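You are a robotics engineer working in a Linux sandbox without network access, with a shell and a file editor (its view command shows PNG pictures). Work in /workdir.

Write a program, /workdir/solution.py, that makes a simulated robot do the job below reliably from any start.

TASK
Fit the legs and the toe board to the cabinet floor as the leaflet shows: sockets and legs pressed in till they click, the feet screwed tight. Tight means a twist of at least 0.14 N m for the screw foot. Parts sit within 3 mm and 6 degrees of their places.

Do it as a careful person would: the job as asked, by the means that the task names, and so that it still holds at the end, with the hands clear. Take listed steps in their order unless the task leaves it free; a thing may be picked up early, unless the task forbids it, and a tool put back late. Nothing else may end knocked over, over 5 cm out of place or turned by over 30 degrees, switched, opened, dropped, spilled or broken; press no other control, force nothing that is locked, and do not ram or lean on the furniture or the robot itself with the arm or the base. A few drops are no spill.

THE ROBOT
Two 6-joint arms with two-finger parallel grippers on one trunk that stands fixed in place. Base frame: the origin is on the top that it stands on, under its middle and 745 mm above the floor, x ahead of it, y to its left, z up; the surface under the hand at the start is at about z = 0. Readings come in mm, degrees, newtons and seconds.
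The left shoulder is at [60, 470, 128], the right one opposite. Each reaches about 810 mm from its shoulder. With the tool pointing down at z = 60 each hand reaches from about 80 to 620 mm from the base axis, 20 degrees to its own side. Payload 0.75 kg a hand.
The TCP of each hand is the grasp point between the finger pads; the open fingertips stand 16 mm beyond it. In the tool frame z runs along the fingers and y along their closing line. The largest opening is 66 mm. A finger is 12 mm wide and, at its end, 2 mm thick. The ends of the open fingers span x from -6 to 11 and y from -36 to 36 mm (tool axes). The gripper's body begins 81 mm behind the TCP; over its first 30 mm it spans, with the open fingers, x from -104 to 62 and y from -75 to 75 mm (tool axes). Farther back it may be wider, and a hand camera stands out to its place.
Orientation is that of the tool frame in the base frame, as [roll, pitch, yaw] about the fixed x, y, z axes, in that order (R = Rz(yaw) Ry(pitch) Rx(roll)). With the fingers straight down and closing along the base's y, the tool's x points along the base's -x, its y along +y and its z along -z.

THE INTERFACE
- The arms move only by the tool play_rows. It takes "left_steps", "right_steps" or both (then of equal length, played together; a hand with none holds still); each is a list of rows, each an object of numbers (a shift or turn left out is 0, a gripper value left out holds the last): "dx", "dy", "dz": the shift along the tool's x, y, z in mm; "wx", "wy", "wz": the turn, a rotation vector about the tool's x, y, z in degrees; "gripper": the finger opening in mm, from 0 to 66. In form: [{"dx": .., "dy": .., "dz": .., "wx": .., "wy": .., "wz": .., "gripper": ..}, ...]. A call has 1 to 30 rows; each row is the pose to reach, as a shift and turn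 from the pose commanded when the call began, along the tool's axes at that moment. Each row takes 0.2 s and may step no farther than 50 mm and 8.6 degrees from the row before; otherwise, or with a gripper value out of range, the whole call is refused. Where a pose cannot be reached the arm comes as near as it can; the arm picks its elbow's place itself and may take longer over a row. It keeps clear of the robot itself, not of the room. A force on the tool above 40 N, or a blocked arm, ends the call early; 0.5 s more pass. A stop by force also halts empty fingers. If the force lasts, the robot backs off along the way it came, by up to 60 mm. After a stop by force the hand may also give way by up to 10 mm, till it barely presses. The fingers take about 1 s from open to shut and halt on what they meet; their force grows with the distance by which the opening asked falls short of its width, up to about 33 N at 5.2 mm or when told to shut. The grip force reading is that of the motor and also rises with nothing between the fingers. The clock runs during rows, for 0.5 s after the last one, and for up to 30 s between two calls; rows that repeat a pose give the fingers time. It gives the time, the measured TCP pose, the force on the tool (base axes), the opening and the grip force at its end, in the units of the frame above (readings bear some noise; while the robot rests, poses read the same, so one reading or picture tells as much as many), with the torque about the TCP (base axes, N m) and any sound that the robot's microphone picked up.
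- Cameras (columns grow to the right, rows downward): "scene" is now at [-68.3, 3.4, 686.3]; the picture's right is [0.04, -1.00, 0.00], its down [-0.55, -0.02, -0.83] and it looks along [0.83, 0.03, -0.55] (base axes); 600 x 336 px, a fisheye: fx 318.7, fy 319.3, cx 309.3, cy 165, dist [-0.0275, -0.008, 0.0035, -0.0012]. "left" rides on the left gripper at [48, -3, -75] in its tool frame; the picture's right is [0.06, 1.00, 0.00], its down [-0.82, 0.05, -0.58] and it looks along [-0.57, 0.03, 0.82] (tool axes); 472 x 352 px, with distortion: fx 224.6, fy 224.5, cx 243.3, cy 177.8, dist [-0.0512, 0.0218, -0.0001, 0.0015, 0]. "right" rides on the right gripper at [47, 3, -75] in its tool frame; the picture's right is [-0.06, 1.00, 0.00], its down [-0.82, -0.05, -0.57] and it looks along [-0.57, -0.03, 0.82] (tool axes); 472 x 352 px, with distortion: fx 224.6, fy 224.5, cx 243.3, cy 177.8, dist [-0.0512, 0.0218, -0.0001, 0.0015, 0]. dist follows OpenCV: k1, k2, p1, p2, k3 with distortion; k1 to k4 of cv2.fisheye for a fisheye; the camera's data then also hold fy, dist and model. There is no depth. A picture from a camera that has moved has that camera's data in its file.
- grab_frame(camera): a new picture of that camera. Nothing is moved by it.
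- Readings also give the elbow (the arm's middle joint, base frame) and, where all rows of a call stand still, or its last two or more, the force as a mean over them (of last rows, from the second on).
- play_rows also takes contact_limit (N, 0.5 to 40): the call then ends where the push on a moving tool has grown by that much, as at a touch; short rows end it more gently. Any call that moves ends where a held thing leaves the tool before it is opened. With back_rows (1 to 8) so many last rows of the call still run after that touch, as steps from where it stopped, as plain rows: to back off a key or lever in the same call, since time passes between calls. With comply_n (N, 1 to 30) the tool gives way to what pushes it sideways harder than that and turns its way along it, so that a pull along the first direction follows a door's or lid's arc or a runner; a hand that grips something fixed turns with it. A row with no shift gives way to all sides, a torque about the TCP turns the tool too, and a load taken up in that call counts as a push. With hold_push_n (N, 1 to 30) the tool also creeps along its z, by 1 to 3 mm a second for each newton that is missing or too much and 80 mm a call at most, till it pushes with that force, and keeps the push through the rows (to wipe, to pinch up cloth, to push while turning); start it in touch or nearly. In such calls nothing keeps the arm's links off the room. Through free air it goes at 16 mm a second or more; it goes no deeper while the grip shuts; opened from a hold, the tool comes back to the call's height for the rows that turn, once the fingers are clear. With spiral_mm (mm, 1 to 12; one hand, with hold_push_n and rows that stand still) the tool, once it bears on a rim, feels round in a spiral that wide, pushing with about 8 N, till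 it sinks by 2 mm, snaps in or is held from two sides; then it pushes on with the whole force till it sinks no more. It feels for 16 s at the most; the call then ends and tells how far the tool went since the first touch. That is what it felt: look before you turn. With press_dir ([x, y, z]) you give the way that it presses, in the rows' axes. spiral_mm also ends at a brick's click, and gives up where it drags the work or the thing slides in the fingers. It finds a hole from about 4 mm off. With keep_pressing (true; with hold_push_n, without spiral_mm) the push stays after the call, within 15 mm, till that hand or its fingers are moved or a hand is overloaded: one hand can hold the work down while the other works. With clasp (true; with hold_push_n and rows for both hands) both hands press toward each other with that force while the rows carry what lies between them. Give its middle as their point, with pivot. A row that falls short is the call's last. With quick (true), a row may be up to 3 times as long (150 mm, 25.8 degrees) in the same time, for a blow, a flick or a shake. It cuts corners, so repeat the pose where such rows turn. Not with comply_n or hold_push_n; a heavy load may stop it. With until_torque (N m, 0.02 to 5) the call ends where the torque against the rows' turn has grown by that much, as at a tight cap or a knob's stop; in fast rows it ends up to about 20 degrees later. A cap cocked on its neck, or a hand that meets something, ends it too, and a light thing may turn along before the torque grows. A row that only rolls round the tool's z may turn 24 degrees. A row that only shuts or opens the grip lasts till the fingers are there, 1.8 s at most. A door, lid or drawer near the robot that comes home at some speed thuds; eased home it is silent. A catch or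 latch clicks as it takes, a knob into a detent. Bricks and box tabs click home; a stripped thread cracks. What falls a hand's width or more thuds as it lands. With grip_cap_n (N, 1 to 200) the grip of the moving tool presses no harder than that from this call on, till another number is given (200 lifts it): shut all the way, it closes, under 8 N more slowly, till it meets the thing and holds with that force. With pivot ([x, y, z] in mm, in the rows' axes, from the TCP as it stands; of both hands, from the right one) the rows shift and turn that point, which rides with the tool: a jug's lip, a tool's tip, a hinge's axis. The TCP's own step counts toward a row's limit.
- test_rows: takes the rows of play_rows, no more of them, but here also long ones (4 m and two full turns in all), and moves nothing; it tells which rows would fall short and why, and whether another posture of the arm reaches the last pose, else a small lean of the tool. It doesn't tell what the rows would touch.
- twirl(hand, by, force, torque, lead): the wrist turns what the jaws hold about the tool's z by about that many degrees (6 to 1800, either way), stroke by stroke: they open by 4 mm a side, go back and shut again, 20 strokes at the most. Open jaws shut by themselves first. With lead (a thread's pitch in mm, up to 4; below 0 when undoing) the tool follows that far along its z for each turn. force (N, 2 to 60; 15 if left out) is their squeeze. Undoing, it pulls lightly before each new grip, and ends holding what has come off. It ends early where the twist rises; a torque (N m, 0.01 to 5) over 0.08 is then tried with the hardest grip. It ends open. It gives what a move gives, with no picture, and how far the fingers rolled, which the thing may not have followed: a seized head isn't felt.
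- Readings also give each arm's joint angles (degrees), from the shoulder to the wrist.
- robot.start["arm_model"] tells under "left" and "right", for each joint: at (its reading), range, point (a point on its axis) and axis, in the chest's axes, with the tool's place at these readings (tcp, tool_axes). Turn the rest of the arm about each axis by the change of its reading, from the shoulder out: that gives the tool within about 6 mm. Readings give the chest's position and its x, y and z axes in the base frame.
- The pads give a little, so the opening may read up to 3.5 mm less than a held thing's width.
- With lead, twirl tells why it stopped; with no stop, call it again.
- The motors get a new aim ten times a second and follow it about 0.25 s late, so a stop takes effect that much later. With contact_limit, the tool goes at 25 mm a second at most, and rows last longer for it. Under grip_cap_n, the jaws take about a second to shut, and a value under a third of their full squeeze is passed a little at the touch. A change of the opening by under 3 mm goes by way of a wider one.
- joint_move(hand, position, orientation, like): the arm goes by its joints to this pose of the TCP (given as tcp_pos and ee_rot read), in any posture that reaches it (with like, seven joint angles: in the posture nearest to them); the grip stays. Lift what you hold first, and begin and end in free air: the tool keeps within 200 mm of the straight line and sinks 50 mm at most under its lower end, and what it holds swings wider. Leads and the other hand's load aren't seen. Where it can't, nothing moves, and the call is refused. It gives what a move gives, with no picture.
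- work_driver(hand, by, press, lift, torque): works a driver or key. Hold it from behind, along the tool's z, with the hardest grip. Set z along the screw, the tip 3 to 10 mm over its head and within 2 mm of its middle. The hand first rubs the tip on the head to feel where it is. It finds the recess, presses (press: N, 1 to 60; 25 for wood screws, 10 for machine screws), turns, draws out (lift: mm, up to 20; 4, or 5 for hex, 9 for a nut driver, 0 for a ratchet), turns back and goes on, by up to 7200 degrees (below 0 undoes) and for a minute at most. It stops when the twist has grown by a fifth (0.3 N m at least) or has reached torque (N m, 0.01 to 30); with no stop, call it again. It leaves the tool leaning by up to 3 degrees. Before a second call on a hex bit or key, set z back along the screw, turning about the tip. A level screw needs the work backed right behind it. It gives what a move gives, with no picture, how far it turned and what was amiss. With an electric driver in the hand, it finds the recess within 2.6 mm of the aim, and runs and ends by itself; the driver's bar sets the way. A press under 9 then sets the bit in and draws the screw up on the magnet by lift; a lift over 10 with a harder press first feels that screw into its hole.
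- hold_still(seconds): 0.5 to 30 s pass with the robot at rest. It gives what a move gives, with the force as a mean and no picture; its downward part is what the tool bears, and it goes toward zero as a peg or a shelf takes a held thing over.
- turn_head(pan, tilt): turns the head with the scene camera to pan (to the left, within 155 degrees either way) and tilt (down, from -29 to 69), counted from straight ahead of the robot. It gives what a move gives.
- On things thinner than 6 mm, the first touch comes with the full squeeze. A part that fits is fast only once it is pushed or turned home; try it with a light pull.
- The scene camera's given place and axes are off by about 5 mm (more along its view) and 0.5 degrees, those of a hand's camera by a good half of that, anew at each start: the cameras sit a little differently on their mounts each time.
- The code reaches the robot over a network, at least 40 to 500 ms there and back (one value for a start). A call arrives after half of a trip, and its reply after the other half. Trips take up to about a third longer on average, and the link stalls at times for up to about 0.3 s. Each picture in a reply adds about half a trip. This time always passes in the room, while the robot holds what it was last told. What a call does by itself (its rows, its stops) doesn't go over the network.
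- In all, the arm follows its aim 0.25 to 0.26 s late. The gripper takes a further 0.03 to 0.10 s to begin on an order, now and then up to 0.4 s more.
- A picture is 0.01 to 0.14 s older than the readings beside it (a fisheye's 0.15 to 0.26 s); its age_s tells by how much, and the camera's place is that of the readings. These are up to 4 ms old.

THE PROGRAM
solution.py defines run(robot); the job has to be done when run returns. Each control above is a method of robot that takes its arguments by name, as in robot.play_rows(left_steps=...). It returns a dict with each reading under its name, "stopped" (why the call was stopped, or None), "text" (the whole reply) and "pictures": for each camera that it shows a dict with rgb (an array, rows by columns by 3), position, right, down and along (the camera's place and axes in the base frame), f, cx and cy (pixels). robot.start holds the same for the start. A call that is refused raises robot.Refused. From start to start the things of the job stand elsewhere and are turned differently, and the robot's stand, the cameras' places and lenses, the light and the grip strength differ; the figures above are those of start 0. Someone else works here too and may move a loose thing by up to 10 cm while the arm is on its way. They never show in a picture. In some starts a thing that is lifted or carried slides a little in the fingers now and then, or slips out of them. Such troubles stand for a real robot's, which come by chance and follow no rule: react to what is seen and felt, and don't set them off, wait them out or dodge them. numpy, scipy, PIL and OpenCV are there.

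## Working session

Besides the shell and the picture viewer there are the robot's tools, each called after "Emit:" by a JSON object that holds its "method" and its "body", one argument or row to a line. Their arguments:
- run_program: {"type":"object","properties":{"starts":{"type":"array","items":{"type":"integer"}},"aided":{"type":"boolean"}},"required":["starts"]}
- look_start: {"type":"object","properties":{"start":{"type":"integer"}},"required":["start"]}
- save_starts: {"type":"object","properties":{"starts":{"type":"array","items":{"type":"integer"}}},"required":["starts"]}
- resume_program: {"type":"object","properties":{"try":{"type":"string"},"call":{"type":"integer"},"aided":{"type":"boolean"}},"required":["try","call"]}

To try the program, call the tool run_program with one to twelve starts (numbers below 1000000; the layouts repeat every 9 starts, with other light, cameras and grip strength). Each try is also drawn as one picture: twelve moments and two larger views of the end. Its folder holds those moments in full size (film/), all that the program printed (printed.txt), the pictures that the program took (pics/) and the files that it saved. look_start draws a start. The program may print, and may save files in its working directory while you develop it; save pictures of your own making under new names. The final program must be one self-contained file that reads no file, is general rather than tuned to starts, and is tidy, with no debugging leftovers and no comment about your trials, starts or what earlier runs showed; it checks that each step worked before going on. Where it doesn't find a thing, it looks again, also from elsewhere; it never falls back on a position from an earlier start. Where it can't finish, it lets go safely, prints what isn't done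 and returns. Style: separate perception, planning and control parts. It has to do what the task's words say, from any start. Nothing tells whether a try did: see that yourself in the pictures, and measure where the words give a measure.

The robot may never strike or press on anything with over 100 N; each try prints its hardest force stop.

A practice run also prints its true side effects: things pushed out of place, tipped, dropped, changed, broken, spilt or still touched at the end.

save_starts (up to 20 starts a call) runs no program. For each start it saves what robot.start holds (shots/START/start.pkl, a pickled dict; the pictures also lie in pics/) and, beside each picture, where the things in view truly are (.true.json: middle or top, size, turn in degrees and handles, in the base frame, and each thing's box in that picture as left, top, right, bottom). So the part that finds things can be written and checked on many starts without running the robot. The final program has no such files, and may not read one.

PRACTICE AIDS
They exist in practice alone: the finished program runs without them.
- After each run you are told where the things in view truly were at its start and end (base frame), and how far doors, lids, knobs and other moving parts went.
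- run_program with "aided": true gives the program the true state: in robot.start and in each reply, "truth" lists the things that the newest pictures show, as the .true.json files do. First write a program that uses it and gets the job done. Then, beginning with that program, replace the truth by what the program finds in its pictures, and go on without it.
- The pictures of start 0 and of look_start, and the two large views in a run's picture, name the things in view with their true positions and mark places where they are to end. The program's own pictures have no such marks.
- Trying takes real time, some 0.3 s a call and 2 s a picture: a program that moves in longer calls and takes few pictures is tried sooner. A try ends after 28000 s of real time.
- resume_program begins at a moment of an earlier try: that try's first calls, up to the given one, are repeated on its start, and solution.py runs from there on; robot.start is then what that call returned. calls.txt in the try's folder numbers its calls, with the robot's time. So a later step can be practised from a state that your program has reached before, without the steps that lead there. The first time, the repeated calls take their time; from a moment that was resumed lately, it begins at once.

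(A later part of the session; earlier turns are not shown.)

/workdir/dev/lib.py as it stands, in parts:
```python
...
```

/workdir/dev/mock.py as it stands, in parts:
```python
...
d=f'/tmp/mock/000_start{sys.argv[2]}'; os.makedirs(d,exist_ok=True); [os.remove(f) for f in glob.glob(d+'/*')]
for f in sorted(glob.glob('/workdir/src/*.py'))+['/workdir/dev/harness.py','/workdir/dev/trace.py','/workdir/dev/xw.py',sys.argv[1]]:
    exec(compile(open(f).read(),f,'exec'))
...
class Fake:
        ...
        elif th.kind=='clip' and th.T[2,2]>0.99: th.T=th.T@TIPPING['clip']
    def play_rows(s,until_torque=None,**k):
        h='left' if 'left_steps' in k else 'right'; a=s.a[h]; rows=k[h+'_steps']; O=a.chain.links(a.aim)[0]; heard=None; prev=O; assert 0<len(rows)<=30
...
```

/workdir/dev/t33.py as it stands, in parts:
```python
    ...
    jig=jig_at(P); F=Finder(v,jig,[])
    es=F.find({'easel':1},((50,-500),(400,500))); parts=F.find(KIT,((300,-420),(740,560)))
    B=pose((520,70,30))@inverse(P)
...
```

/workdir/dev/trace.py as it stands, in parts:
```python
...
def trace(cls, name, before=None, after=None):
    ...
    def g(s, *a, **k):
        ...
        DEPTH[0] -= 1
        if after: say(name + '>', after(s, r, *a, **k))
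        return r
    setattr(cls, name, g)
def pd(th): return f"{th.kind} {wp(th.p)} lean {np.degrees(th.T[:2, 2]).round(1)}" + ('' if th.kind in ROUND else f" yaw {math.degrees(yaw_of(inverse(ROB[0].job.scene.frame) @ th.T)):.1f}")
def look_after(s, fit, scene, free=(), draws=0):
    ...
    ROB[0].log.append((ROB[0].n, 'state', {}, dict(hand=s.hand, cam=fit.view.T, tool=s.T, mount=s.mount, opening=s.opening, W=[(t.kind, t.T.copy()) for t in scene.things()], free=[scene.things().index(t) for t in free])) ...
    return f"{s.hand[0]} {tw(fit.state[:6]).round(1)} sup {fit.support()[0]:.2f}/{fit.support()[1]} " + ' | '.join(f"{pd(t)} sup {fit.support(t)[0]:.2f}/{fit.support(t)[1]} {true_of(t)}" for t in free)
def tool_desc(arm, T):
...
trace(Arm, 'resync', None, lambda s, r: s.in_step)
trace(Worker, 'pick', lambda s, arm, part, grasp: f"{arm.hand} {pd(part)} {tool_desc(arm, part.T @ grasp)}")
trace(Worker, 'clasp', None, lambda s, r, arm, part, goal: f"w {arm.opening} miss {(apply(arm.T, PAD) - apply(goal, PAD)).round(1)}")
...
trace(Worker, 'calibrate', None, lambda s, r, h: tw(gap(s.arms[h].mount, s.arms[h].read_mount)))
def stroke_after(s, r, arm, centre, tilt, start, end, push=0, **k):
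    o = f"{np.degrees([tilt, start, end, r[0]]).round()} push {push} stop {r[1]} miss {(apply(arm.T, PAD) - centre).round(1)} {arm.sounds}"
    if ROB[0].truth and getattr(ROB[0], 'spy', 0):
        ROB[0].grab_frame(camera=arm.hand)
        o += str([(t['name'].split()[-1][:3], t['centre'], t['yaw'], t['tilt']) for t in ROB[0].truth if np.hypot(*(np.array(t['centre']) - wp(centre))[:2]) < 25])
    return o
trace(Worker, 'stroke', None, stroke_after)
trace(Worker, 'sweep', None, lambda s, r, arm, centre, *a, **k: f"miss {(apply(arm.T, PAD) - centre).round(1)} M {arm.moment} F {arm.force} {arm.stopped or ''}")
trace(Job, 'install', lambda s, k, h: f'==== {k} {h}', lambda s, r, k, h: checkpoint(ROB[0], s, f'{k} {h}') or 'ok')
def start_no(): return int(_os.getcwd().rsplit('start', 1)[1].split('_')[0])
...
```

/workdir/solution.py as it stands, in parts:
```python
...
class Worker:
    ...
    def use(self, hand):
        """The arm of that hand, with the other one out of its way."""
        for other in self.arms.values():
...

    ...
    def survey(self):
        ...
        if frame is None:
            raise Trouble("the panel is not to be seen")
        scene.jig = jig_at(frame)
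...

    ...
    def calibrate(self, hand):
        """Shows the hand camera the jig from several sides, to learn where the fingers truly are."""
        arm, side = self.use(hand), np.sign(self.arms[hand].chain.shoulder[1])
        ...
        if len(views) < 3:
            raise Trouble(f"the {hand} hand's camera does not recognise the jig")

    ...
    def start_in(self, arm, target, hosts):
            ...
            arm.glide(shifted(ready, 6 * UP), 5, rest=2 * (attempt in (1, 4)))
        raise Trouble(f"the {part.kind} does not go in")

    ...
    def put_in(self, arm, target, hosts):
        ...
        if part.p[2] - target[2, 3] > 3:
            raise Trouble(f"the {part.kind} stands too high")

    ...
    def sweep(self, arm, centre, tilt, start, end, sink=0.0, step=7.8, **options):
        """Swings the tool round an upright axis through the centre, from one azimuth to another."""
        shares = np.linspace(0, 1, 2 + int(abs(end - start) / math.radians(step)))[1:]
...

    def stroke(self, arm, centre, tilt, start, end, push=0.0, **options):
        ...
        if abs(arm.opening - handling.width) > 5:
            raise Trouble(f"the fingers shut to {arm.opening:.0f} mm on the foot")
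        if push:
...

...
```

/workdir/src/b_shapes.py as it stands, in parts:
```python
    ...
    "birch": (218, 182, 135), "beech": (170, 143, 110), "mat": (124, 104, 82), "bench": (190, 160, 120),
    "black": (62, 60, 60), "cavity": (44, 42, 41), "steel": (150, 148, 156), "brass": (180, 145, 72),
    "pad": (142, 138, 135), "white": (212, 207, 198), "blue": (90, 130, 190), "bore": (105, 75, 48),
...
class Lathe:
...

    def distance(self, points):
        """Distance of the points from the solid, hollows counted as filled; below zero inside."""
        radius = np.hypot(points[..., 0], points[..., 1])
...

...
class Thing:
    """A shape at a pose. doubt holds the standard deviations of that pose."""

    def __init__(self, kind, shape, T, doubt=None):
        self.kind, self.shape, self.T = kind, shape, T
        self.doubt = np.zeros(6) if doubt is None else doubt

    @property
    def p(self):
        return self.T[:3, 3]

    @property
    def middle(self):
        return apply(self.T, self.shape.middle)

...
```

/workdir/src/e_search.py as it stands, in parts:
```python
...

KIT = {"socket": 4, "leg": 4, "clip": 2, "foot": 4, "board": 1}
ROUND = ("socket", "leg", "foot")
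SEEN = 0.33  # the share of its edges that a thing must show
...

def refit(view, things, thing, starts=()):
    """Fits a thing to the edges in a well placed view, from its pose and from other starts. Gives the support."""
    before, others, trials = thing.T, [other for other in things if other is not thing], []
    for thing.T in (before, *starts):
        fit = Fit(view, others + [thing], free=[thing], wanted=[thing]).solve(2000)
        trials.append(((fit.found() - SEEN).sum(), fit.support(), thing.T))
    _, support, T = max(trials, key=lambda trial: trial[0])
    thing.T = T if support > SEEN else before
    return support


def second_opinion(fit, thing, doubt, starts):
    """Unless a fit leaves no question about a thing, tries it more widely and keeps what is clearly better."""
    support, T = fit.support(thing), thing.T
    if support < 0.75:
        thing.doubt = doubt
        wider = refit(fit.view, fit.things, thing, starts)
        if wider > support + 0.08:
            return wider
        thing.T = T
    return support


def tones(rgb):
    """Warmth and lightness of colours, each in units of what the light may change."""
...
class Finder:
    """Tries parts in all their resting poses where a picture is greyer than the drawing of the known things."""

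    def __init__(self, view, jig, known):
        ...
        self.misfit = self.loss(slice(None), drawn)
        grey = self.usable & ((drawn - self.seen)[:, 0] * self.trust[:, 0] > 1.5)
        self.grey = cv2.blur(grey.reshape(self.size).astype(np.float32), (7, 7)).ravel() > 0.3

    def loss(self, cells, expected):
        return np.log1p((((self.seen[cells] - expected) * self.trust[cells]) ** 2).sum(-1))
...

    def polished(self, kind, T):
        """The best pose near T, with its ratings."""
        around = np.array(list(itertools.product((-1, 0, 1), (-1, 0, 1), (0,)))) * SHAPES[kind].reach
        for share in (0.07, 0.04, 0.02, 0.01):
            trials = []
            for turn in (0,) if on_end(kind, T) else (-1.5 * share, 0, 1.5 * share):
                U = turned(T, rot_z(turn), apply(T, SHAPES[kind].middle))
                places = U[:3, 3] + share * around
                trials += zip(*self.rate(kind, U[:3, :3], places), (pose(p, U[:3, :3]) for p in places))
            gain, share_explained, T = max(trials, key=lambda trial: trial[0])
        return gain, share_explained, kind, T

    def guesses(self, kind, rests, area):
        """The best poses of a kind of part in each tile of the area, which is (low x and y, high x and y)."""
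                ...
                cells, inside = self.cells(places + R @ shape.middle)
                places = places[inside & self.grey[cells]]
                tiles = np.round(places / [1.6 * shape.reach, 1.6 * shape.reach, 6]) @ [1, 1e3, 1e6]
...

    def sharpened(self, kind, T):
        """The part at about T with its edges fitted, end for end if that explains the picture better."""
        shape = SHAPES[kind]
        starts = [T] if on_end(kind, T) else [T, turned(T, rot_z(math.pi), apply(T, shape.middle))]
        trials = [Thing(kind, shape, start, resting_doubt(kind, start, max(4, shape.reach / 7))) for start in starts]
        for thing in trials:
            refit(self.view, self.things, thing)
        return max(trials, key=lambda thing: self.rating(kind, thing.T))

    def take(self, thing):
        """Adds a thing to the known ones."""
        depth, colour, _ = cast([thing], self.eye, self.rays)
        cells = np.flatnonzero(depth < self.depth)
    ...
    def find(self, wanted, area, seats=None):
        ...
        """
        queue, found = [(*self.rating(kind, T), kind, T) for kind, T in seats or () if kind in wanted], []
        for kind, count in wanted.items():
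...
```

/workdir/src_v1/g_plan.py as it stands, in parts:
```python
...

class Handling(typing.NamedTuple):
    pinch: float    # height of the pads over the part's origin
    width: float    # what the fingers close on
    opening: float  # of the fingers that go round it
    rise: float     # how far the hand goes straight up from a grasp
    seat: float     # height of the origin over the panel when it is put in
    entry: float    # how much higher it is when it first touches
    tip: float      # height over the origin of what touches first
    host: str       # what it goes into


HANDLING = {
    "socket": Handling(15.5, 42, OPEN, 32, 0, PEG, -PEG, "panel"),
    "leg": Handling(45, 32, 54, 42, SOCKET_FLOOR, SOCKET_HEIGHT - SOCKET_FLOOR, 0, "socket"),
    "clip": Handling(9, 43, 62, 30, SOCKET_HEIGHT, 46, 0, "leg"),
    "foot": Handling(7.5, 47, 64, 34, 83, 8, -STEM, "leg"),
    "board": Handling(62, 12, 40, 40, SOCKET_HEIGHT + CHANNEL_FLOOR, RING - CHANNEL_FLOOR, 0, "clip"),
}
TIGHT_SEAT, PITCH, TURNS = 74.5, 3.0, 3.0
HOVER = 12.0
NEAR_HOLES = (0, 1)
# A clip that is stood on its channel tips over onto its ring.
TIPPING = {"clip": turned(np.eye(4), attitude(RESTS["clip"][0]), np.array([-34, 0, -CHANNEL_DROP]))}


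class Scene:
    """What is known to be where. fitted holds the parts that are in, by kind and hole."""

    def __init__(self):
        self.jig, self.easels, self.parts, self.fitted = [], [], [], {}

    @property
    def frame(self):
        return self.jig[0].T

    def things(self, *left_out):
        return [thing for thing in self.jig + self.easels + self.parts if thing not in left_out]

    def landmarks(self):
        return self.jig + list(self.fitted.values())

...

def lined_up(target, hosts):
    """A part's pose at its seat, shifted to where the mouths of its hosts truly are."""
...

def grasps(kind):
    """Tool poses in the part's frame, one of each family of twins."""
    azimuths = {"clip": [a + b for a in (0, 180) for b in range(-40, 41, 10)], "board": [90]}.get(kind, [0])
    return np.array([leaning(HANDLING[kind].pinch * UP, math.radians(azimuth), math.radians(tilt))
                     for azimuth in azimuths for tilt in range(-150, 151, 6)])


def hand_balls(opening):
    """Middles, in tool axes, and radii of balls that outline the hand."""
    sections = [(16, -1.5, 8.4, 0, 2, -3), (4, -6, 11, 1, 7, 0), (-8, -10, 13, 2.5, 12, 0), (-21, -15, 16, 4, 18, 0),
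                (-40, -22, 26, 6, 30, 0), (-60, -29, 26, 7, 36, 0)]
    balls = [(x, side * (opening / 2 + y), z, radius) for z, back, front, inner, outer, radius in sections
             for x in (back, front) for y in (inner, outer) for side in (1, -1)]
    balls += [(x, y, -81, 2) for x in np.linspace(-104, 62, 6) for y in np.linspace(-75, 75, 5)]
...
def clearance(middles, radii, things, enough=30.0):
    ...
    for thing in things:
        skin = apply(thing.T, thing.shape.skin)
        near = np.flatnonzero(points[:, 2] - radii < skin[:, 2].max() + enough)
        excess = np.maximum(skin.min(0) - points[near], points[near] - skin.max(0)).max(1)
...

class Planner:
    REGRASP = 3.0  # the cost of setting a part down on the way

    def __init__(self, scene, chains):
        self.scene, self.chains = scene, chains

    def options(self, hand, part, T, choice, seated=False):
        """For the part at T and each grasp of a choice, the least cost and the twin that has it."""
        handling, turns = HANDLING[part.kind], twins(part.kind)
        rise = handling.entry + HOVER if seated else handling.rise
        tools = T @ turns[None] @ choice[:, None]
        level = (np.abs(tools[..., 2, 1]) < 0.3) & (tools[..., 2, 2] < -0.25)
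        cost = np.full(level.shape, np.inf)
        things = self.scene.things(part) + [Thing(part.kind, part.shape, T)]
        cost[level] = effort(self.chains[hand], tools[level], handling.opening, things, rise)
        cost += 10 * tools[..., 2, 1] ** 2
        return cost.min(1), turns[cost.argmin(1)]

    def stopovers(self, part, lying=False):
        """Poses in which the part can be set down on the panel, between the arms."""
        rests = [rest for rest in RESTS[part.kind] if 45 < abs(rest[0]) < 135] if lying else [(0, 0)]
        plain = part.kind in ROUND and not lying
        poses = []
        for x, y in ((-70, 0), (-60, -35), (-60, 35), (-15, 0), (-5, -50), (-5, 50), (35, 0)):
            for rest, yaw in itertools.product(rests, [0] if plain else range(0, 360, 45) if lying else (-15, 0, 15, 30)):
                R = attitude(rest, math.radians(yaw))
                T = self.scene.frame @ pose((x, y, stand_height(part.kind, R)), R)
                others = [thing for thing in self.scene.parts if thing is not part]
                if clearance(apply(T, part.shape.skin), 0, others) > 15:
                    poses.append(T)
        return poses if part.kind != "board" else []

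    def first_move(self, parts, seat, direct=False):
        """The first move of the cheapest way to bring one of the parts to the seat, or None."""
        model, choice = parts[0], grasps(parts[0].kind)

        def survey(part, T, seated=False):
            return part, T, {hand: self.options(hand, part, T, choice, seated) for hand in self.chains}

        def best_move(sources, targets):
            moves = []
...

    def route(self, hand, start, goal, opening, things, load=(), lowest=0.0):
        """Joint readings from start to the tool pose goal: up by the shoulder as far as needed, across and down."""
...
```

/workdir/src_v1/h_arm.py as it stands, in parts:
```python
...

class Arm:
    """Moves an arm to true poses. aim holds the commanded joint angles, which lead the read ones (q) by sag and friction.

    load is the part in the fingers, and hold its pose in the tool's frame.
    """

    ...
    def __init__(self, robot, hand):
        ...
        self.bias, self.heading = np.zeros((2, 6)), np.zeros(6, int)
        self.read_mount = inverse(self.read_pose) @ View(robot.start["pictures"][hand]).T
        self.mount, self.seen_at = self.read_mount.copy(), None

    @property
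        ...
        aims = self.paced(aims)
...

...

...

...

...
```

View /workdir/m.png

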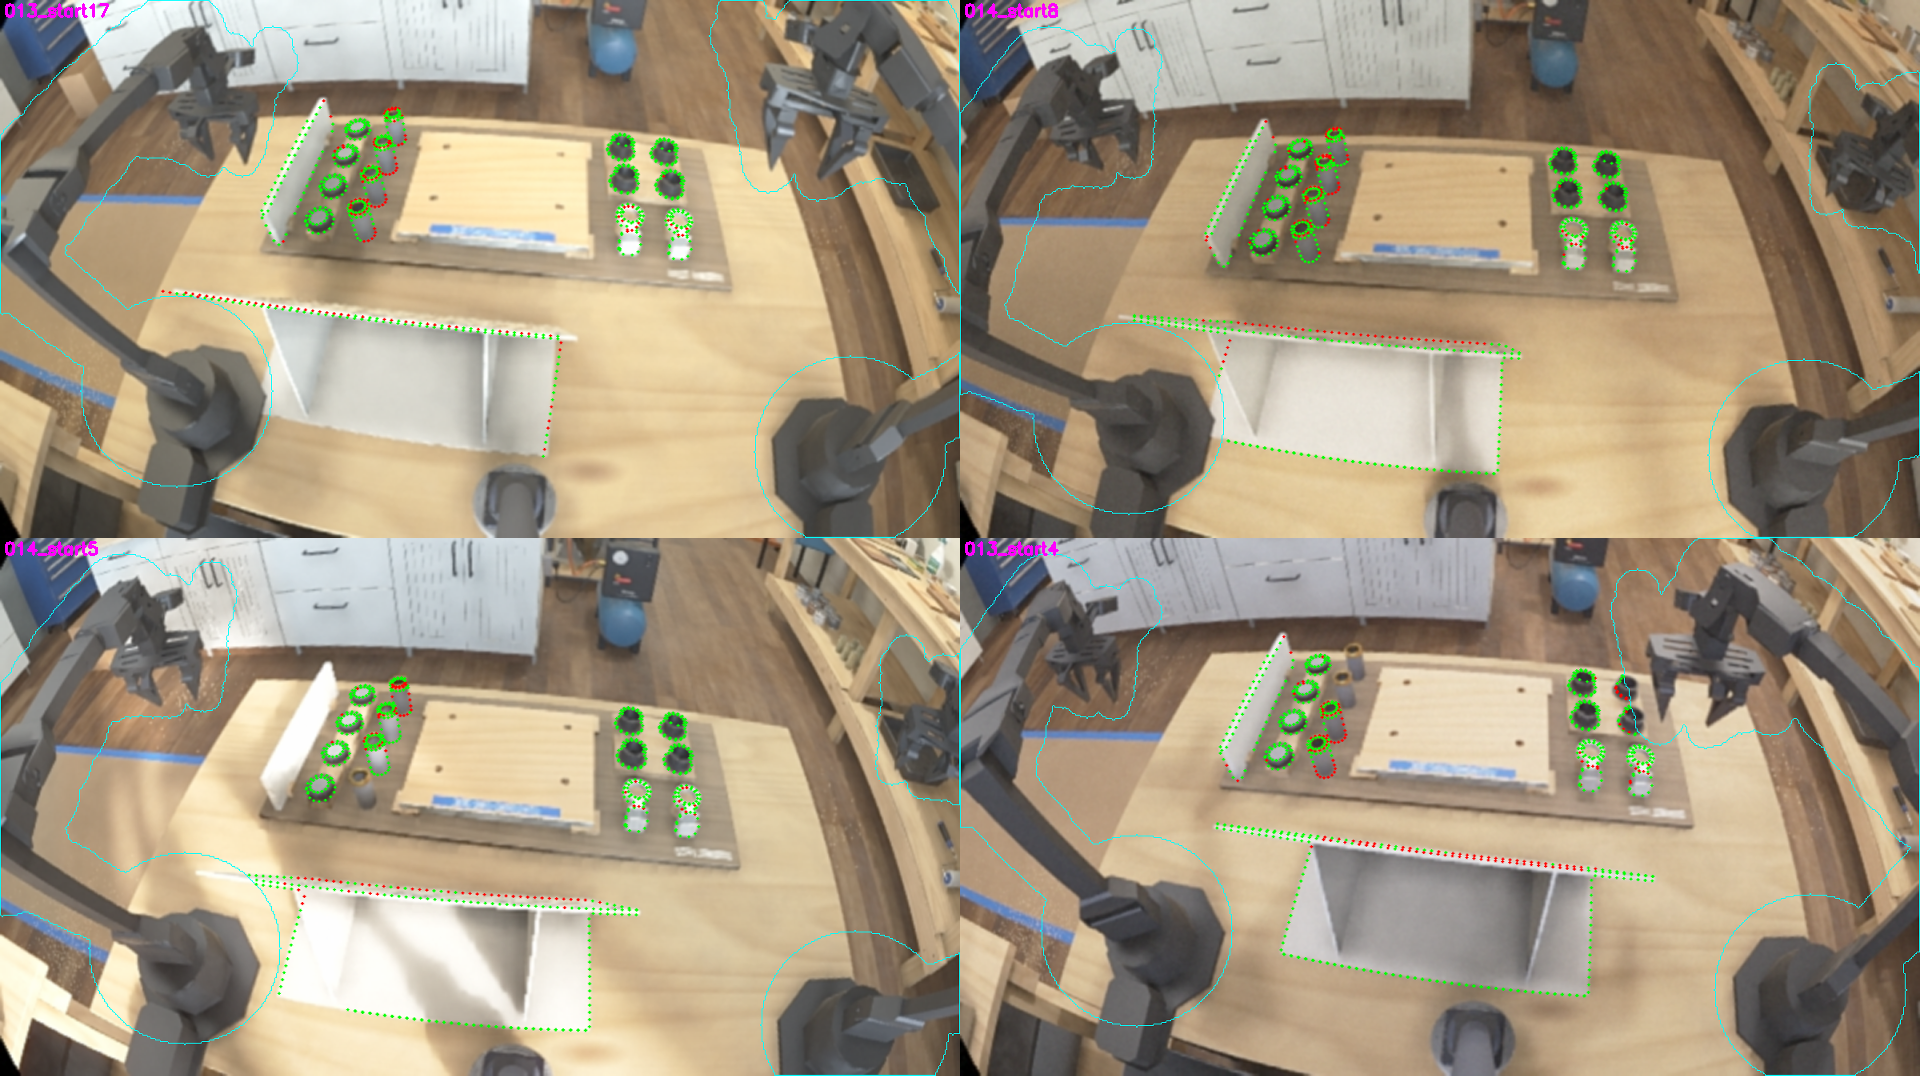

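```bash
cd /workdir; python3 - <<'EOF'
p='src/e_search.py'; s=open(p).read()
old=s[s.index('    def sharpened(self, kind, T):'):s.index('    def take(self, thing):')]
new='''    def sharpened(self, kind, T):
        """The part at about T with its edges fitted, end for end if that explains the picture better, and its support."""
        shape = SHAPES[kind]
        starts = [T] if on_end(kind, T) else [T, turned(T, rot_z(math.pi), apply(T, shape.middle))]
        things = [Thing(kind, shape, U, resting_doubt(kind, T, max(4, shape.reach / 7))) for U in (T, *starts)]
        trials = [(things[0], 0.0)] + [(thing, refit(self.view, self.things, thing)) for thing in things[1:]]
        return max(trials, key=lambda trial: self.merit(*trial))

    def merit(self, thing, support):
        return self.rating(thing.kind, thing.T)[0] * (1 + support)

'''
s=s.replace(old,new)
old=s[s.index('        queue, found = [(*self.rating'):]
new='''        guesses, found = [(kind, T) for kind, T in seats or () if kind in wanted], []
        for kind, count in wanted.items():
            rests = RESTS[kind] if seats is not None else [] if kind in NESTS else RESTS[kind][:1]
            guesses += [(kind, self.polished(kind, T)) for T in self.guesses(kind, rests, area)[:8 + 4 * count]]
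        queue = [self.sharpened(kind, T) for kind, T in guesses if self.rating(kind, T)[1] > 0.1]
        while queue:
            thing, _ = max(queue, key=lambda trial: self.merit(*trial))
            if self.rating(thing.kind, thing.T)[1] > 0.15:
                found.append(thing)
                self.take(thing)
                full = sum(other.kind == thing.kind for other in found) == wanted[thing.kind]
                queue = [(other, support) for other, support in queue if not (full and other.kind == thing.kind)
                         and thing.distance(apply(other.T, other.shape.skin)).min() > -8]
            queue = [trial for trial in queue if trial[0] is not thing]
        return found


'''
s=s.replace(old,new)
old=s[s.index('    def polished('):s.index('    def guesses(')]
new='''    def polished(self, kind, T):
        """The best pose near T."""
        around = np.array(list(itertools.product((-1, 0, 1), (-1, 0, 1), (0,)))) * SHAPES[kind].reach
        for share in (0.07, 0.04, 0.02, 0.01):
            trials = []
            for turn in (0,) if on_end(kind, T) else (-1.5 * share, 0, 1.5 * share):
                U = turned(T, rot_z(turn), apply(T, SHAPES[kind].middle))
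                places = U[:3, 3] + share * around
                trials += zip(self.rate(kind, U[:3, :3], places)[0], (pose(p, U[:3, :3]) for p in places))
            T = max(trials, key=lambda trial: trial[0])[1]
        return T

'''
s=s.replace(old,new)
open(p,'w').write(s)
p='src/b_shapes.py'; s=open(p).read()
s=s.replace('"steel": (150, 148, 156)','"steel": (128, 126, 131)')
open(p,'w').write(s)
EOF
cd dev; (python3 t33.py 0 2 > /tmp/a.txt &  python3 t33.py 1 2 > /tmp/b.txt; wait); cat /tmp/a.txt /tmp/b.txt;  python3 t37.py leg "rep('cur',SHAPES['leg'])" 2>&1 | tail -3
```

```text
013_start0 6.0 [(array([-1., -1.]), 0)] 15 bo1 cl2 cl2 fo0 fo1 fo1 fo1 le0 le1 le1 le3 so1 so1 so1 so2
013_start15 6.2 [(array([ 4., -1.]), -2)] 15 bo8 cl2 cl2 fo0 fo0 fo1 fo1 le1 le1 le1 le2 so1 so1 so1 so2
013_start17 6.1 [(array([-4.,  0.]), 0)] 15 bo3 cl2 cl2 fo1 fo1 fo2 fo3 le0 le1 le2 le2 so1 so1 so1 so1
013_start23 5.5 [(array([-5., -1.]), 3)] 15 bo3 cl2 cl2 fo0 fo1 fo1 fo1 le1 le1 le1 le3 so0 so1 so1 so2
013_start4 4.0 [(array([4., 0.]), -2)] 15 bo2 cl2 cl2 fo0 fo1 fo1 fo1 le1 le1 le1 le1 so1 so1 so11 so3
013_start7 4.4 [(array([-2.,  0.]), 1)] 15 bo2 cl1 cl2 fo1 fo1 fo1 fo1 le1 le1 le2 le2 so1 so1 so1 so2
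014_start0 4.9 [(array([-1., -1.]), 0)] 15 bo0 cl2 cl2 fo0 fo0 fo1 fo1 le0 le1 le1 le2 so1 so2 so2 so2
014_start2 5.0 [(array([1., 0.]), -1)] 15 bo6 cl1 cl2 fo1 fo1 fo1 fo2 le0 le0 le1 le1 so1 so1 so1 so2
014_start6 3.3 [(array([ 4., -2.]), -2)] 15 bo5 cl2 cl2 fo0 fo0 fo1 fo1 le1 le1 le1 le2 so1 so1 so1 so1
013_start1 6.0 [(array([ 0., -1.]), 3)] 15 bo5 cl1 cl2 fo0 fo1 fo1 fo1 le1 le1 le2 le2 so0 so0 so0 so1
013_start16 5.8 [(array([-3.,  0.]), 1)] 15 bo8 cl1 cl2 fo1 fo1 fo1 fo2 le1 le1 le2 le2 so1 so1 so2 so2
013_start2 3.8 [(array([ 2., -1.]), -1)] 15 bo1 cl1 cl2 fo0 fo1 fo1 fo2 le1 le1 le2 le3 so0 so1 so2 so2
013_start3 5.1 [(array([ 1., -1.]), -1)] 13 bo5 cl2 cl3 fo0 fo1 fo1 fo1 le1 le1 le2 le2 so0 so1
013_start5 3.8 [(array([-9., 73.]), 4)] 10 cl3 cl3 fo0 fo1 le1 le1 so0 so0 so0 so2
013_start8 4.3 [(array([-5., -1.]), 0)] 15 bo2 cl2 cl2 fo1 fo1 fo1 fo1 le0 le1 le1 le1 so1 so1 so1 so2
014_start1 5.2 [(array([ 0., -1.]), 3)] 15 bo0 cl2 cl2 fo0 fo1 fo1 fo1 le1 le1 le2 le4 so1 so1 so1 so1
014_start5 4.3 [(array([-5., -1.]), 3)] 13 cl1 cl2 fo0 fo1 fo1 fo1 le0 le1 le3 so1 so1 so1 so1
014_start8 4.9 [(array([-5., -1.]), 0)] 15 bo2 cl2 cl3 fo0 fo0 fo0 fo1 le1 le1 le1 le1 so1 so1 so1 so1
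    f=Fit(v,W,free=[t],wanted=[t]).solve(); sup.append(f.support(t)[0])
                                                       ~~~~~~~~~~~~^^^
IndexError: invalid index to scalar variable.
```

```bash
cd /workdir; grep survey runs/014_start5/printed.txt; python3 - <<'EOF'
p='src/e_search.py'; s=open(p).read()
old=s[s.index('        grey = self.usable & ('):s.index('    def loss(')]
new='''        odd = ((drawn - self.seen)[:, 0] * self.trust[:, 0] > 1.3) | ((self.seen - drawn)[:, 1] > 1.3)
        self.odd = cv2.blur((odd & self.usable).reshape(self.size).astype(np.float32), (7, 7)).ravel() > 0.25

'''
s=s.replace(old,new).replace("self.grey[cells]","self.odd[cells]").replace("where a picture is greyer than the drawing","where a picture is greyer or lighter than the drawing")
open(p,'w').write(s)
EOF
sed -i 's/f.support(t)\[0\]/f.support(t)/' dev/t37.py
cd dev; (python3 t33.py 0 2 > /tmp/a.txt &  python3 t33.py 1 2 > /tmp/b.txt; wait); cat /tmp/a.txt /tmp/b.txt;  python3 t37.py leg "rep('cur',SHAPES['leg'])" 2>&1 | tail -3
```

```text
  16    25 survey> [511.  79.  30.] easel [array([169.7, 122. ,   0.1])] missing {'board': 1}
013_start0 6.4 [(array([-1., -1.]), 0)] 15 bo1 cl2 cl2 fo0 fo1 fo1 fo1 le0 le1 le1 le3 so1 so1 so1 so2
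013_start15 6.5 [(array([ 4., -1.]), -2)] 15 bo8 cl2 cl2 fo0 fo0 fo1 fo1 le1 le1 le1 le2 so1 so1 so1 so2
013_start17 5.6 [(array([-4.,  0.]), 0)] 15 bo3 cl2 cl2 fo1 fo1 fo2 fo3 le0 le1 le2 le2 so1 so1 so1 so1
013_start23 5.8 [(array([-5., -1.]), 3)] 15 bo3 cl2 cl2 fo0 fo1 fo1 fo1 le1 le1 le1 le3 so0 so1 so1 so2
013_start4 3.9 [(array([4., 0.]), -2)] 15 bo2 cl2 cl2 fo0 fo1 fo1 fo1 le1 le1 le1 le1 so1 so1 so11 so3
013_start7 5.5 [(array([-2.,  0.]), 1)] 15 bo2 cl1 cl2 fo1 fo1 fo1 fo1 le1 le1 le2 le2 so1 so1 so1 so2
014_start0 5.5 [(array([-1., -1.]), 0)] 15 bo0 cl2 cl2 fo0 fo0 fo1 fo1 le0 le1 le1 le2 so1 so2 so2 so2
014_start2 4.6 [(array([1., 0.]), -1)] 15 bo6 cl1 cl2 fo1 fo1 fo1 fo2 le0 le0 le1 le1 so1 so1 so1 so2
014_start6 4.5 [(array([ 4., -2.]), -2)] 15 bo5 cl2 cl2 fo0 fo0 fo1 fo1 le1 le1 le2 le4 so1 so1 so1 so1
013_start1 6.4 [(array([ 0., -1.]), 3)] 15 bo5 cl1 cl2 fo0 fo1 fo1 fo1 le1 le1 le2 le2 so0 so0 so0 so1
013_start16 5.4 [(array([-3.,  0.]), 1)] 15 bo8 cl1 cl2 fo1 fo1 fo1 fo2 le1 le1 le2 le2 so1 so1 so2 so2
013_start2 4.0 [(array([ 2., -1.]), -1)] 15 bo1 cl1 cl2 fo0 fo1 fo1 fo2 le1 le1 le2 le3 so0 so1 so2 so2
013_start3 5.2 [(array([ 1., -1.]), -1)] 13 bo5 cl2 cl3 fo0 fo1 fo1 fo1 le1 le1 le2 le2 so0 so1
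013_start5 4.5 [(array([-14., 161.]), 3)] 10 cl3 cl3 fo0 fo1 le1 le1 so0 so0 so0 so2
013_start8 5.2 [(array([-5., -1.]), 0)] 15 bo2 cl2 cl2 fo1 fo1 fo1 fo1 le0 le1 le1 le1 so1 so1 so1 so2
014_start1 5.7 [(array([ 0., -1.]), 3)] 15 bo0 cl2 cl2 fo0 fo1 fo1 fo1 le1 le1 le2 le4 so1 so1 so1 so1
014_start5 4.6 [(array([-5., -1.]), 3)] 14 bo12 cl1 cl2 fo0 fo1 fo1 fo1 le0 le1 le3 so1 so1 so1 so1
014_start8 6.1 [(array([-5., -1.]), 0)] 15 bo2 cl2 cl3 fo0 fo0 fo0 fo1 le1 le1 le1 le1 so1 so1 so1 so1
cur 0.618 min 0.48 err [ 0.44 -0.22 -0.66] [0.57 0.55 0.58]
```

```bash
cd /workdir; python3 - <<'EOF'
p='src/b_shapes.py'; s=open(p).read()
s=s.replace('''    """A shape at a pose. doubt holds the standard deviations of that pose."""

    def __init__(self, kind, shape, T, doubt=None):
        self.kind, self.shape, self.T = kind, shape, T
''','''    """A shape at a pose. doubt holds the pose's standard deviations, support how much of it a picture last showed."""

    def __init__(self, kind, shape, T, doubt=None):
        self.kind, self.shape, self.T, self.support = kind, shape, T, 0.0
''')
s=s.replace('''    def distance(self, points):
        own = apply(inverse(self.T), points)''','''    @property
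    def skin(self):
        return apply(self.T, self.shape.skin)

    def distance(self, points):
        own = apply(inverse(self.T), points)''')
open(p,'w').write(s)

p='src/e_search.py'; s=open(p).read()
old=s[s.index('def refit('):s.index('def tones(')]
new='''def refit(view, things, thing, starts=()):
    """Fits a thing to the edges in a well placed view, from its pose and from other starts."""
    before, others, trials = thing.T, [other for other in things if other is not thing], []
    for start in (before, *starts):
        thing.T = start
        fit = Fit(view, others + [thing], free=[thing], wanted=[thing]).solve(2000)
        trials.append(((fit.found() - SEEN).sum(), fit.support(), thing.T))
    _, thing.support, T = max(trials, key=lambda trial: trial[0])
    thing.T = T if thing.support > SEEN else before


def second_opinion(fit, thing, doubt, starts):
    """Unless a fit leaves no question about a thing, tries it more widely and keeps what is clearly better."""
    thing.support = fit.support(thing)
    if thing.support < 0.75:
        other = Thing(thing.kind, thing.shape, thing.T, doubt)
        refit(fit.view, [known for known in fit.things if known is not thing], other, starts)
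        if other.support > thing.support + 0.08:
            thing.T, thing.support = other.T, other.support


'''
s=s.replace(old,new)
old=s[s.index('    def sharpened(self, kind, T):'):s.index('    def take(self, thing):')]
new='''    def merit(self, thing):
        return self.rating(thing.kind, thing.T)[0] * (1 + thing.support)

    def sharpened(self, kind, T):
        """The part at about T with its edges fitted, end for end if that explains the picture better."""
        shape = SHAPES[kind]
        starts = [T] if on_end(kind, T) else [T, turned(T, rot_z(math.pi), apply(T, shape.middle))]
        trials = [Thing(kind, shape, U, resting_doubt(kind, T, max(4, shape.reach / 7))) for U in (T, *starts)]
        for thing in trials[1:]:
            refit(self.view, self.things, thing)
        return max(trials, key=self.merit)

    def confirmed(self, things):
        """Takes in and gives those of the things that the picture does not speak against."""
        kept = [thing for thing in things if self.rating(thing.kind, thing.T)[1] > -0.1]
        for thing in kept:
            self.take(thing)
        return kept

'''
s=s.replace(old,new)
old=s[s.index('        while queue:'):]
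new='''        while queue:
            thing = max(queue, key=self.merit)
            queue.remove(thing)
            if self.rating(thing.kind, thing.T)[1] > 0.15:
                found.append(thing)
                self.take(thing)
                full = sum(other.kind == thing.kind for other in found) == wanted[thing.kind]
                queue = [other for other in queue
                         if not (full and other.kind == thing.kind) and thing.distance(other.skin).min() > -8]
        return found


'''
s=s.replace(old,new)
open(p,'w').write(s)

p='src/g_plan.py'; s=open(p).read()
old=s[s.index('class Handling('):s.index('def lined_up(')]
new='''class Handling(typing.NamedTuple):
    pinch: float    # height of the pads over the part's origin
    under: float    # the same where the fingers come from below
    opening: float  # of the fingers that go round it
    rise: float     # how far the hand goes straight up from a grasp
    seat: float     # height of the origin over the panel when it is put in
    entry: float    # how much higher it is when it first touches
    tip: float      # height over the origin of what touches first
    host: str       # what it goes into


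HANDLING = {
    "socket": Handling(15.5, 2, OPEN, 32, 0, PEG, -PEG, "panel"),
    "leg": Handling(45, 30, 54, 42, SOCKET_FLOOR, SOCKET_HEIGHT - SOCKET_FLOOR, 0, "socket"),
    "clip": Handling(9, 1, 62, 30, SOCKET_HEIGHT, 46, 0, "leg"),
    "foot": Handling(7.5, 1.5, 64, 34, 83, 8, -STEM, "leg"),
    "board": Handling(62, 18, 40, 40, SOCKET_HEIGHT + CHANNEL_FLOOR, RING - CHANNEL_FLOOR, 0, "clip"),
}
TIGHT_SEAT, PITCH, TURNS = 74.5, 3.0, 3.0
HOVER = 12.0
NEAR_HOLES = (0, 1)
PLACES = {"socket": (2, 0, 3, 1), "leg": (3, 1, 2, 0), "clip": NEAR_HOLES, "foot": (3, 1, 2, 0), "board": (0,)}
WORK_AREA = ((-260, -560), (210, 530))  # round the panel, in its axes
# A clip that is stood on its channel tips over onto its ring.
TIPPING = {"clip": turned(np.eye(4), attitude(RESTS["clip"][0]), np.array([-34, 0, -CHANNEL_DROP]))}


class Scene:
    """What is known to be where. fitted holds the parts that are in, by kind and hole; trace is where one was lost."""

    def __init__(self):
        self.jig, self.easels, self.parts, self.fitted, self.trace = [], [], [], {}, None

    @property
    def frame(self):
        return self.jig[0].T

    def things(self, *left_out):
        return [thing for thing in self.jig + self.easels + self.parts if thing not in left_out]

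    def landmarks(self):
        return self.jig + list(self.fitted.values())

    def loose(self):
        return [part for part in self.parts if part not in self.fitted.values()]

    def free(self):
        """The loose parts that are not half in a seat either."""
        return [part for part in self.loose()
                if not any(half_in(part, seat) for kind, seat in self.vacancies() if kind == part.kind)]

    def missing(self):
        lacking = {kind: len(holes) - sum(part.kind == kind for part in self.parts) for kind, holes in PLACES.items()}
        return {kind: count for kind, count in lacking.items() if count > 0}

    def forget(self, part):
        self.parts, self.trace = [other for other in self.parts if other is not part], part.middle
        self.fitted = {place: other for place, other in self.fitted.items() if other is not part}

    def hosts(self, kind, hole):
        """The parts that a part goes into or over; None for those that are not in yet."""
        holes = NEAR_HOLES if kind == "board" else [hole]
        return [self.fitted.get((HANDLING[kind].host, hole)) for hole in holes if kind != "socket"]

    def seat(self, kind, hole):
        x, y = HOLES[hole]
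        if kind == "board":
            x, y = x + CHANNEL_X, 0
        return self.frame @ pose((x, y, HANDLING[kind].seat))

    def vacancies(self):
        """Kinds and poses of the seats that are ready to take a part."""
        return [(kind, self.seat(kind, hole)) for kind, holes in PLACES.items() for hole in holes
                if (kind, hole) not in self.fitted and all(self.hosts(kind, hole))]

    def work_area(self):
        corners = apply(self.frame, [(*xy, 0) for xy in itertools.product(*zip(*WORK_AREA))])[:, :2]
        return corners.min(0), corners.max(0)

    def hiding_places(self):
        """Points all over the work area, beginning where a part was last lost."""
        grid = np.array(list(itertools.product(*(np.arange(a + 70, b, 150) for a, b in zip(*self.work_area())))))
        near = self.frame[:2, 3] if self.trace is None else self.trace[:2]
        grid = np.vstack([near, grid[np.argsort(np.linalg.norm(grid - near, axis=1))]])
        return list(np.c_[grid, np.full(len(grid), self.frame[2, 3])])


def half_in(part, seat):
    """Whether a part has entered a seat, however far."""
    x, y, z = apply(inverse(seat), part.p)
    return math.hypot(x, y / 8 if part.kind == "board" else y) < 7 and z < HANDLING[part.kind].entry - 2 and lean_of(part.T) < 0.3


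def turn_to(part, seat):
    """The least turn about the vertical that sets a part the way of its seat."""
    return 0.0 if part.kind in ROUND else wrap(yaw_of(seat) - yaw_of(part.T), 2 * math.pi / len(twins(part.kind)))


'''
s=s.replace(old,new)
old=s[s.index('def grasps('):s.index('def hand_balls(')]
new='''def grasps(kind):
    """Tool poses in the part's frame, one of each family of twins."""
    azimuths = {"clip": [a + b for a in (0, 180) for b in range(-40, 41, 10)], "board": [90]}.get(kind, [0])
    handling, tilts = HANDLING[kind], np.radians(np.arange(-150, 151, 6))
    found = [leaning((handling.pinch if abs(tilt) < 1.6 else handling.under) * UP, azimuth, tilt)
             for azimuth in np.radians(azimuths) for tilt in tilts]
    if kind == "clip":  # one that lies on its side is taken by the wall of its ring
        found += [pose((0, 0, RING / 2), rot([side, 0, 0])) @ leaning(17 * UP, azimuth, tilt)
                  for side in (-math.pi / 2, math.pi / 2) for azimuth in (0, math.pi) for tilt in tilts[np.abs(tilts) < 1.4]]
    return np.array(found)


'''
s=s.replace(old,new)
s=s.replace('''        skin = apply(thing.T, thing.shape.skin)
        near =''','''        skin = thing.skin
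        near =''')
old=s[s.index('class Planner:'):s.index('    def route(')]
new='''class Planner:
    """Chooses hands, grasps and ways. cameras holds for each hand a view that is placed in the tool's frame."""

    REGRASP = 3.0  # the cost of setting a part down on the way

    def __init__(self, scene, chains, cameras):
        self.scene, self.chains, self.cameras = scene, chains, cameras

    def costs(self, hand, part, T, choice, seated=False):
        """For the part at T, the cost of each grasp of a choice (rows) on each of the part's twins (columns)."""
        handling = HANDLING[part.kind]
        tools = T @ twins(part.kind)[None] @ choice[:, None]
        level = (np.abs(tools[..., 2, 1]) < 0.5) & (tools[..., 2, 2] < -0.25)
        cost = np.full(level.shape, np.inf)
        things = self.scene.things(part) + [Thing(part.kind, part.shape, T)]
        rise = handling.entry + HOVER if seated else handling.rise
        cost[level] = effort(self.chains[hand], tools[level], handling.opening, things, rise)
        return cost + 10 * tools[..., 2, 1] ** 2

    def stopovers(self, part, lying=False):
        """Poses in which the part can be set down on the panel, between the arms."""
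        rests = [rest for rest in RESTS[part.kind] if 45 < abs(rest[0]) < 135] if lying else [(0, 0)]
        yaws = range(0, 360, 45) if lying else [0] if part.kind in ROUND else (-15, 0, 15, 30)
        others, poses = [thing for thing in self.scene.parts if thing is not part], []
        for x, y in ((-70, 0), (-60, -35), (-60, 35), (-15, 0), (-5, -50), (-5, 50), (35, 0)):
            for rest, yaw in itertools.product(rests, yaws):
                R = attitude(rest, math.radians(yaw))
                T = self.scene.frame @ pose((x, y, stand_height(part.kind, R)), R)
                if clearance(apply(T, part.shape.skin), 0, others) > 15:
                    poses.append(T)
        return [] if lying and part.kind == "board" else poses

    def first_move(self, parts, seat):
        """The first move of the cheapest way to bring one of the parts to the seat, or None."""
        model, choice, turns = parts[0], grasps(parts[0].kind), twins(parts[0].kind)

        def weighed(part, T, seated=False):
            return part, T, {hand: self.costs(hand, part, T, choice, seated) for hand in self.chains}

        def best_move(sources, targets):
            moves = []
            for (part, _, here), (rest, (_, T, there)), hand in itertools.product(sources, targets, self.chains):
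                cost = here[hand].min(1) + there[hand].min(1) + rest
                i = cost.argmin()
                take, leave = turns[here[hand][i].argmin()], turns[there[hand][i].argmin()]
                moves.append(Move(cost[i], hand, part, take @ choice[i], T @ leave @ inverse(take), rest == 0))
            return min(moves, key=lambda move: move.cost)

        sources, targets = [weighed(part, part.T) for part in parts], [(0, weighed(model, seat, True))]
        move = best_move(sources, targets)
        for lying, ample in ((False, self.REGRASP + 1.5), (True, 1e9), (False, 1e9)):
            if move.cost > (1e9 if model.kind == "board" else ample):
                further = []
                for T in self.stopovers(model, lying):
                    put = weighed(model, T)
                    left = weighed(model, T @ TIPPING[model.kind]) if model.kind in TIPPING and not lying else put
                    further.append((best_move([left], targets).cost + self.REGRASP, put))
                targets += further
                move = best_move(sources, targets)
        return move if np.isfinite(move.cost) else None

    def next_move(self, kind, seat):
        """The first move toward filling a seat. Parts that lie on the panel are in the way, so they go first."""
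        parts = [part for part in self.scene.free() if part.kind == kind]
        for group in ([part for part in parts if self.scene.jig[0].distance(part.skin).min() < 4], parts):
            move = self.first_move(group, seat) if group else None
            if move:
                return move
        raise Trouble(f"no {kind} can be brought to its place")

    def nudge(self, part, seat):
        """The move that brings a part that has entered its seat home, or as far round as one grip allows."""
        choice = grasps(part.kind)
        for share in (1, 0.5, 0.25, 0):
            target = pose((*seat[:2, 3], min(seat[2, 3], part.p[2])), rot_z(yaw_of(part.T) + share * turn_to(part, seat)))
            moves = []
            for hand in self.chains:
                cost = self.costs(hand, part, part.T, choice) + self.costs(hand, part, target, choice)
                i, j = np.unravel_index(cost.argmin(), cost.shape)
                moves.append(Move(cost[i, j], hand, part, twins(part.kind)[j] @ choice[i], target, True))
            move = min(moves, key=lambda move: move.cost)
            if np.isfinite(move.cost):
                return move
        raise Trouble(f"no hand can grip the {part.kind} in its seat")

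    def resting_place(self, hand, part, grasp):
        """The pose in which a held part is best set down."""
        for lying in (False, True):
            found = [(self.costs(hand, part, T, grasp[None])[0], T) for T in self.stopovers(part, lying)]
            cost, T = min(found, key=lambda option: option[0].min(), default=(np.full(1, np.inf), None))
            if np.isfinite(cost.min()):
                return T @ twins(part.kind)[cost.argmin()]
        raise Trouble(f"there is no place to set the {part.kind} down")

    def viewpoints(self, points, subject=None, idle=()):
        """Hands and tool poses that show the points to a hand camera: the best first, each from another side."""
        middle, others, found = points.mean(0), self.scene.things(subject), []
        tools = np.array([leaning(middle, azimuth, tilt) @ pose(PAD - np.array(place))
                          for place in ((5, 0, 85), (-15, 0, 140), (-70, 0, 150))
                          for tilt in np.radians([0, 16, 32, 48]) for azimuth in np.radians(np.arange(0, 360, 30))])
        for hand, camera in self.cameras.items():
            costs = effort(self.chains[hand], tools, OPEN, self.scene.things()) + (hand in idle)
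            for cost, tool in zip(costs[np.isfinite(costs)], tools[np.isfinite(costs)]):
                eye = apply(tool, camera.T[:3, 3])
                distances = np.linalg.norm(points - eye, axis=1)
                shown = camera.shows(camera.project(apply(inverse(tool), points)), 12)
                shown &= cast(others, eye, unit(points - eye))[0] > distances - 3
                found.append((cost + 7 * (1 - shown.mean()) + distances.mean() / 120, unit(eye - middle), hand, tool))
        chosen = []
        for _, side, hand, tool in sorted(found, key=lambda view: view[0]):
            if all(side @ other < 0.93 for other, _, _ in chosen):
                chosen.append((side, hand, tool))
        return [(hand, tool) for _, hand, tool in chosen]

'''
s=s.replace(old,new)
open(p,'w').write(s)

p='src/e_search.py'; s=open(p).read()
s=s.replace('KIT = {"socket": 4, "leg": 4, "clip": 2, "foot": 4, "board": 1}\n','')
open(p,'w').write(s)
p='dev/t33.py'; s=open(p).read()
s=s.replace("F.find(KIT,","F.find({k:len(h) for k,h in PLACES.items()},")
open(p,'w').write(s)

p='src/h_arm.py'; s=open(p).read()
s=s.replace('''        self.read_mount = inverse(self.read_pose) @ View(robot.start["pictures"][hand]).T
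        self.mount, self.seen_at = self.read_mount.copy(), None
''','''        self.camera = View(robot.start["pictures"][hand])
        self.read_mount = self.mount = self.camera.T = inverse(self.read_pose) @ self.camera.T
        mask_fingers(self.camera, self.mount, OPEN)
        self.seen_at, self.spread = None, OPEN
''')
s=s.replace('''    load is the part in the fingers, and hold its pose in the tool's frame.
''','''    load is the part in the fingers, hold its pose in the tool's frame, and spread their opening when last open.
''')
s=s.replace('''        """Plays commanded joint angles as rows. A stop that was not asked for is a trouble."""
        aims = self.paced(aims)
''','''        """Plays commanded joint angles as rows. A stop that was not asked for is a trouble, as is a load that is gone."""
        aims, self.spread = self.paced(aims), grip or self.spread
''')
s=s.replace('''            if self.stopped:
                self.aim, self.in_step = self.q.copy(), False
                if not options:
                    raise Trouble(f"the {self.hand} arm {self.stopped}")
                return
''','''            if self.stopped:
                self.aim, self.in_step = self.q.copy(), False
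                if "until_torque" in options and "torque" in self.stopped:
                    return
                raise Trouble(f"the {self.hand} arm {self.stopped}")
            if self.load is not None and self.opening < EMPTY:
                raise Trouble(f"the {self.load.kind} has slipped out of the {self.hand} hand")
''')
s=s.replace('''    def grip(self, opening):
        self.send([self.aim] * 2, opening)
''','''    def shut(self):
        self.send([self.aim] * 2, 0)

    def open(self):
        self.load = None
        self.send([self.aim] * 2, self.spread)
''')
s=s.replace("if fit.support()[0] > 0.4:","if fit.support() > 0.4:")
s=s.replace('''class Arm:
''','''EMPTY = 4.0  # shut fingers that read less hold nothing


class Arm:
''')
s=s.replace("fit.cov[:6, :6])\n        return fit","fit.cov[:6, :6])\n        return fit\n").rstrip('\n')+'\n'
open(p,'w').write(s)
EOF
cat > src/i_skills.py <<'EOF'


# ======================================================================================
# Control: moving about and looking
# ======================================================================================

EASEL_AREA = ((100, -500), (400, 500))
LOOSENESS = {"socket": spread(0.6, (1, 1, 0)), "leg": spread(0.6, (1.2, 1.2, 0)), "clip": spread(0.8, (1, 1, 2))}


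class Scout:
    """Moves the arms through free air, and keeps the scene up to date with the cameras."""

    def __init__(self, robot):
        self.robot, self.scene, self.parked, self.searches = robot, Scene(), set(), 0
        self.arms = {hand: Arm(robot, hand) for hand in ("right", "left")}
        self.planner = Planner(self.scene, {hand: arm.chain for hand, arm in self.arms.items()},
                               {hand: arm.camera for hand, arm in self.arms.items()})

    # ----- free moves -----

    def go(self, arm, goal, opening=None, lowest=0.0):
        if not arm.in_step:
            arm.resync()
        load = [] if arm.load is None else [apply(arm.hold, arm.load.shape.skin)]
        width = arm.opening if opening is None else max(opening, arm.opening)
        path = self.planner.route(arm.hand, arm.q, goal, width, self.scene.things(arm.load), load, lowest)
        self.parked.discard(arm.hand)
        last = np.linspace(path[-2] if len(path) > 1 else arm.q, path[-1], 3)[1:]
        arm.follow([*path[:-1], *last], opening, rest=2)

    def park(self, arm, lowest=0.0):
        if arm.hand not in self.parked:
            azimuth = math.radians(15) * np.sign(arm.chain.shoulder[1])
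            point = arm.chain.shoulder * [1, 1, 0] + rot_z(azimuth) @ [340, 0, 240]
            self.go(arm, leaning(point, azimuth, math.radians(15)), lowest=lowest)
            self.parked.add(arm.hand)

    def use(self, hand):
        """The arm of that hand, with the other one out of its way."""
        for other in self.arms.values():
            if other.hand != hand:
                self.park(other)
        return self.arms[hand]

    # ----- looking with the head -----

    def head_view(self, pan, tilt):
        self.robot.turn_head(pan=float(pan), tilt=float(np.clip(tilt, -29, 69)))
        self.robot.hold_still(seconds=0.5)
        view = View(self.robot.grab_frame(camera="scene")["pictures"]["scene"])
        for arm in self.arms.values():
            middles, radii = arm_balls(arm.chain, arm.q, arm.opening)
            view.hide(np.vstack([middles, arm.chain.shoulder - 60 * UP]), np.r_[radii + 20, 120])
        return view

    def glance(self, pan=0.0, tilt=0.0):
        """Finds the easel in a head picture and drops the loose parts that are gone. Gives a finder for the picture."""
        scene = self.scene
        toward = scene.frame[:3, 3] - self.robot.start["pictures"]["scene"]["position"]
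        view = self.head_view(math.degrees(math.atan2(toward[1], toward[0])) + pan,
                              math.degrees(math.atan2(-toward[2], np.hypot(*toward[:2]))) + 7 + tilt)
        Fit(view, scene.things(), np.diag(spread(10, 0.8) ** 2), wanted=scene.landmarks()).solve(2000)
        finder = Finder(view, scene.jig, list(scene.fitted.values()))
        for easel in finder.find({"easel": 1}, EASEL_AREA):
            if all(easel.support > 0.9 * other.support for other in scene.easels):
                scene.easels = [easel]
        scene.parts = list(scene.fitted.values()) + finder.confirmed(scene.loose())
        return finder

    def survey(self):
        """Finds the jig, the leaflet's easel and the parts that stand as supplied."""
        scene = self.scene
        for arm in self.arms.values():
            self.park(arm, lowest=310)
        views = (self.head_view(pan, tilt) for tilt in (55, 40) for pan in (0, 30, -30))
        frame = next((T for T in map(find_panel, views) if T is not None), None)
        if frame is None:
            raise Trouble("the panel is not to be seen")
        scene.jig = jig_at(frame)
        for pan, tilt in ((0, 0), (12, 6), (-12, -6)):
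            if scene.missing() or not any(easel.support > 0.6 for easel in scene.easels):
                finder = self.glance(pan, tilt)
                scene.parts += finder.find(scene.missing(), scene.work_area())

    def take_stock(self):
        """Checks the loose things from the head, and searches with the hands for those that are missing."""
        scene = self.scene
        for arm in self.arms.values():
            self.park(arm, lowest=170)
        finder = self.glance()
        spare = {kind: count + 1 for kind, count in scene.missing().items()}
        hints = [thing.middle for thing in finder.find(spare, scene.work_area(), scene.vacancies())]
        for place in hints + scene.hiding_places():
            if scene.missing():
                self.examine(place)
        self.searches += 1

    # ----- looking with a hand -----

    def calibrate(self, hand):
        """Shows the hand camera the jig from several sides, to learn where the fingers truly are."""
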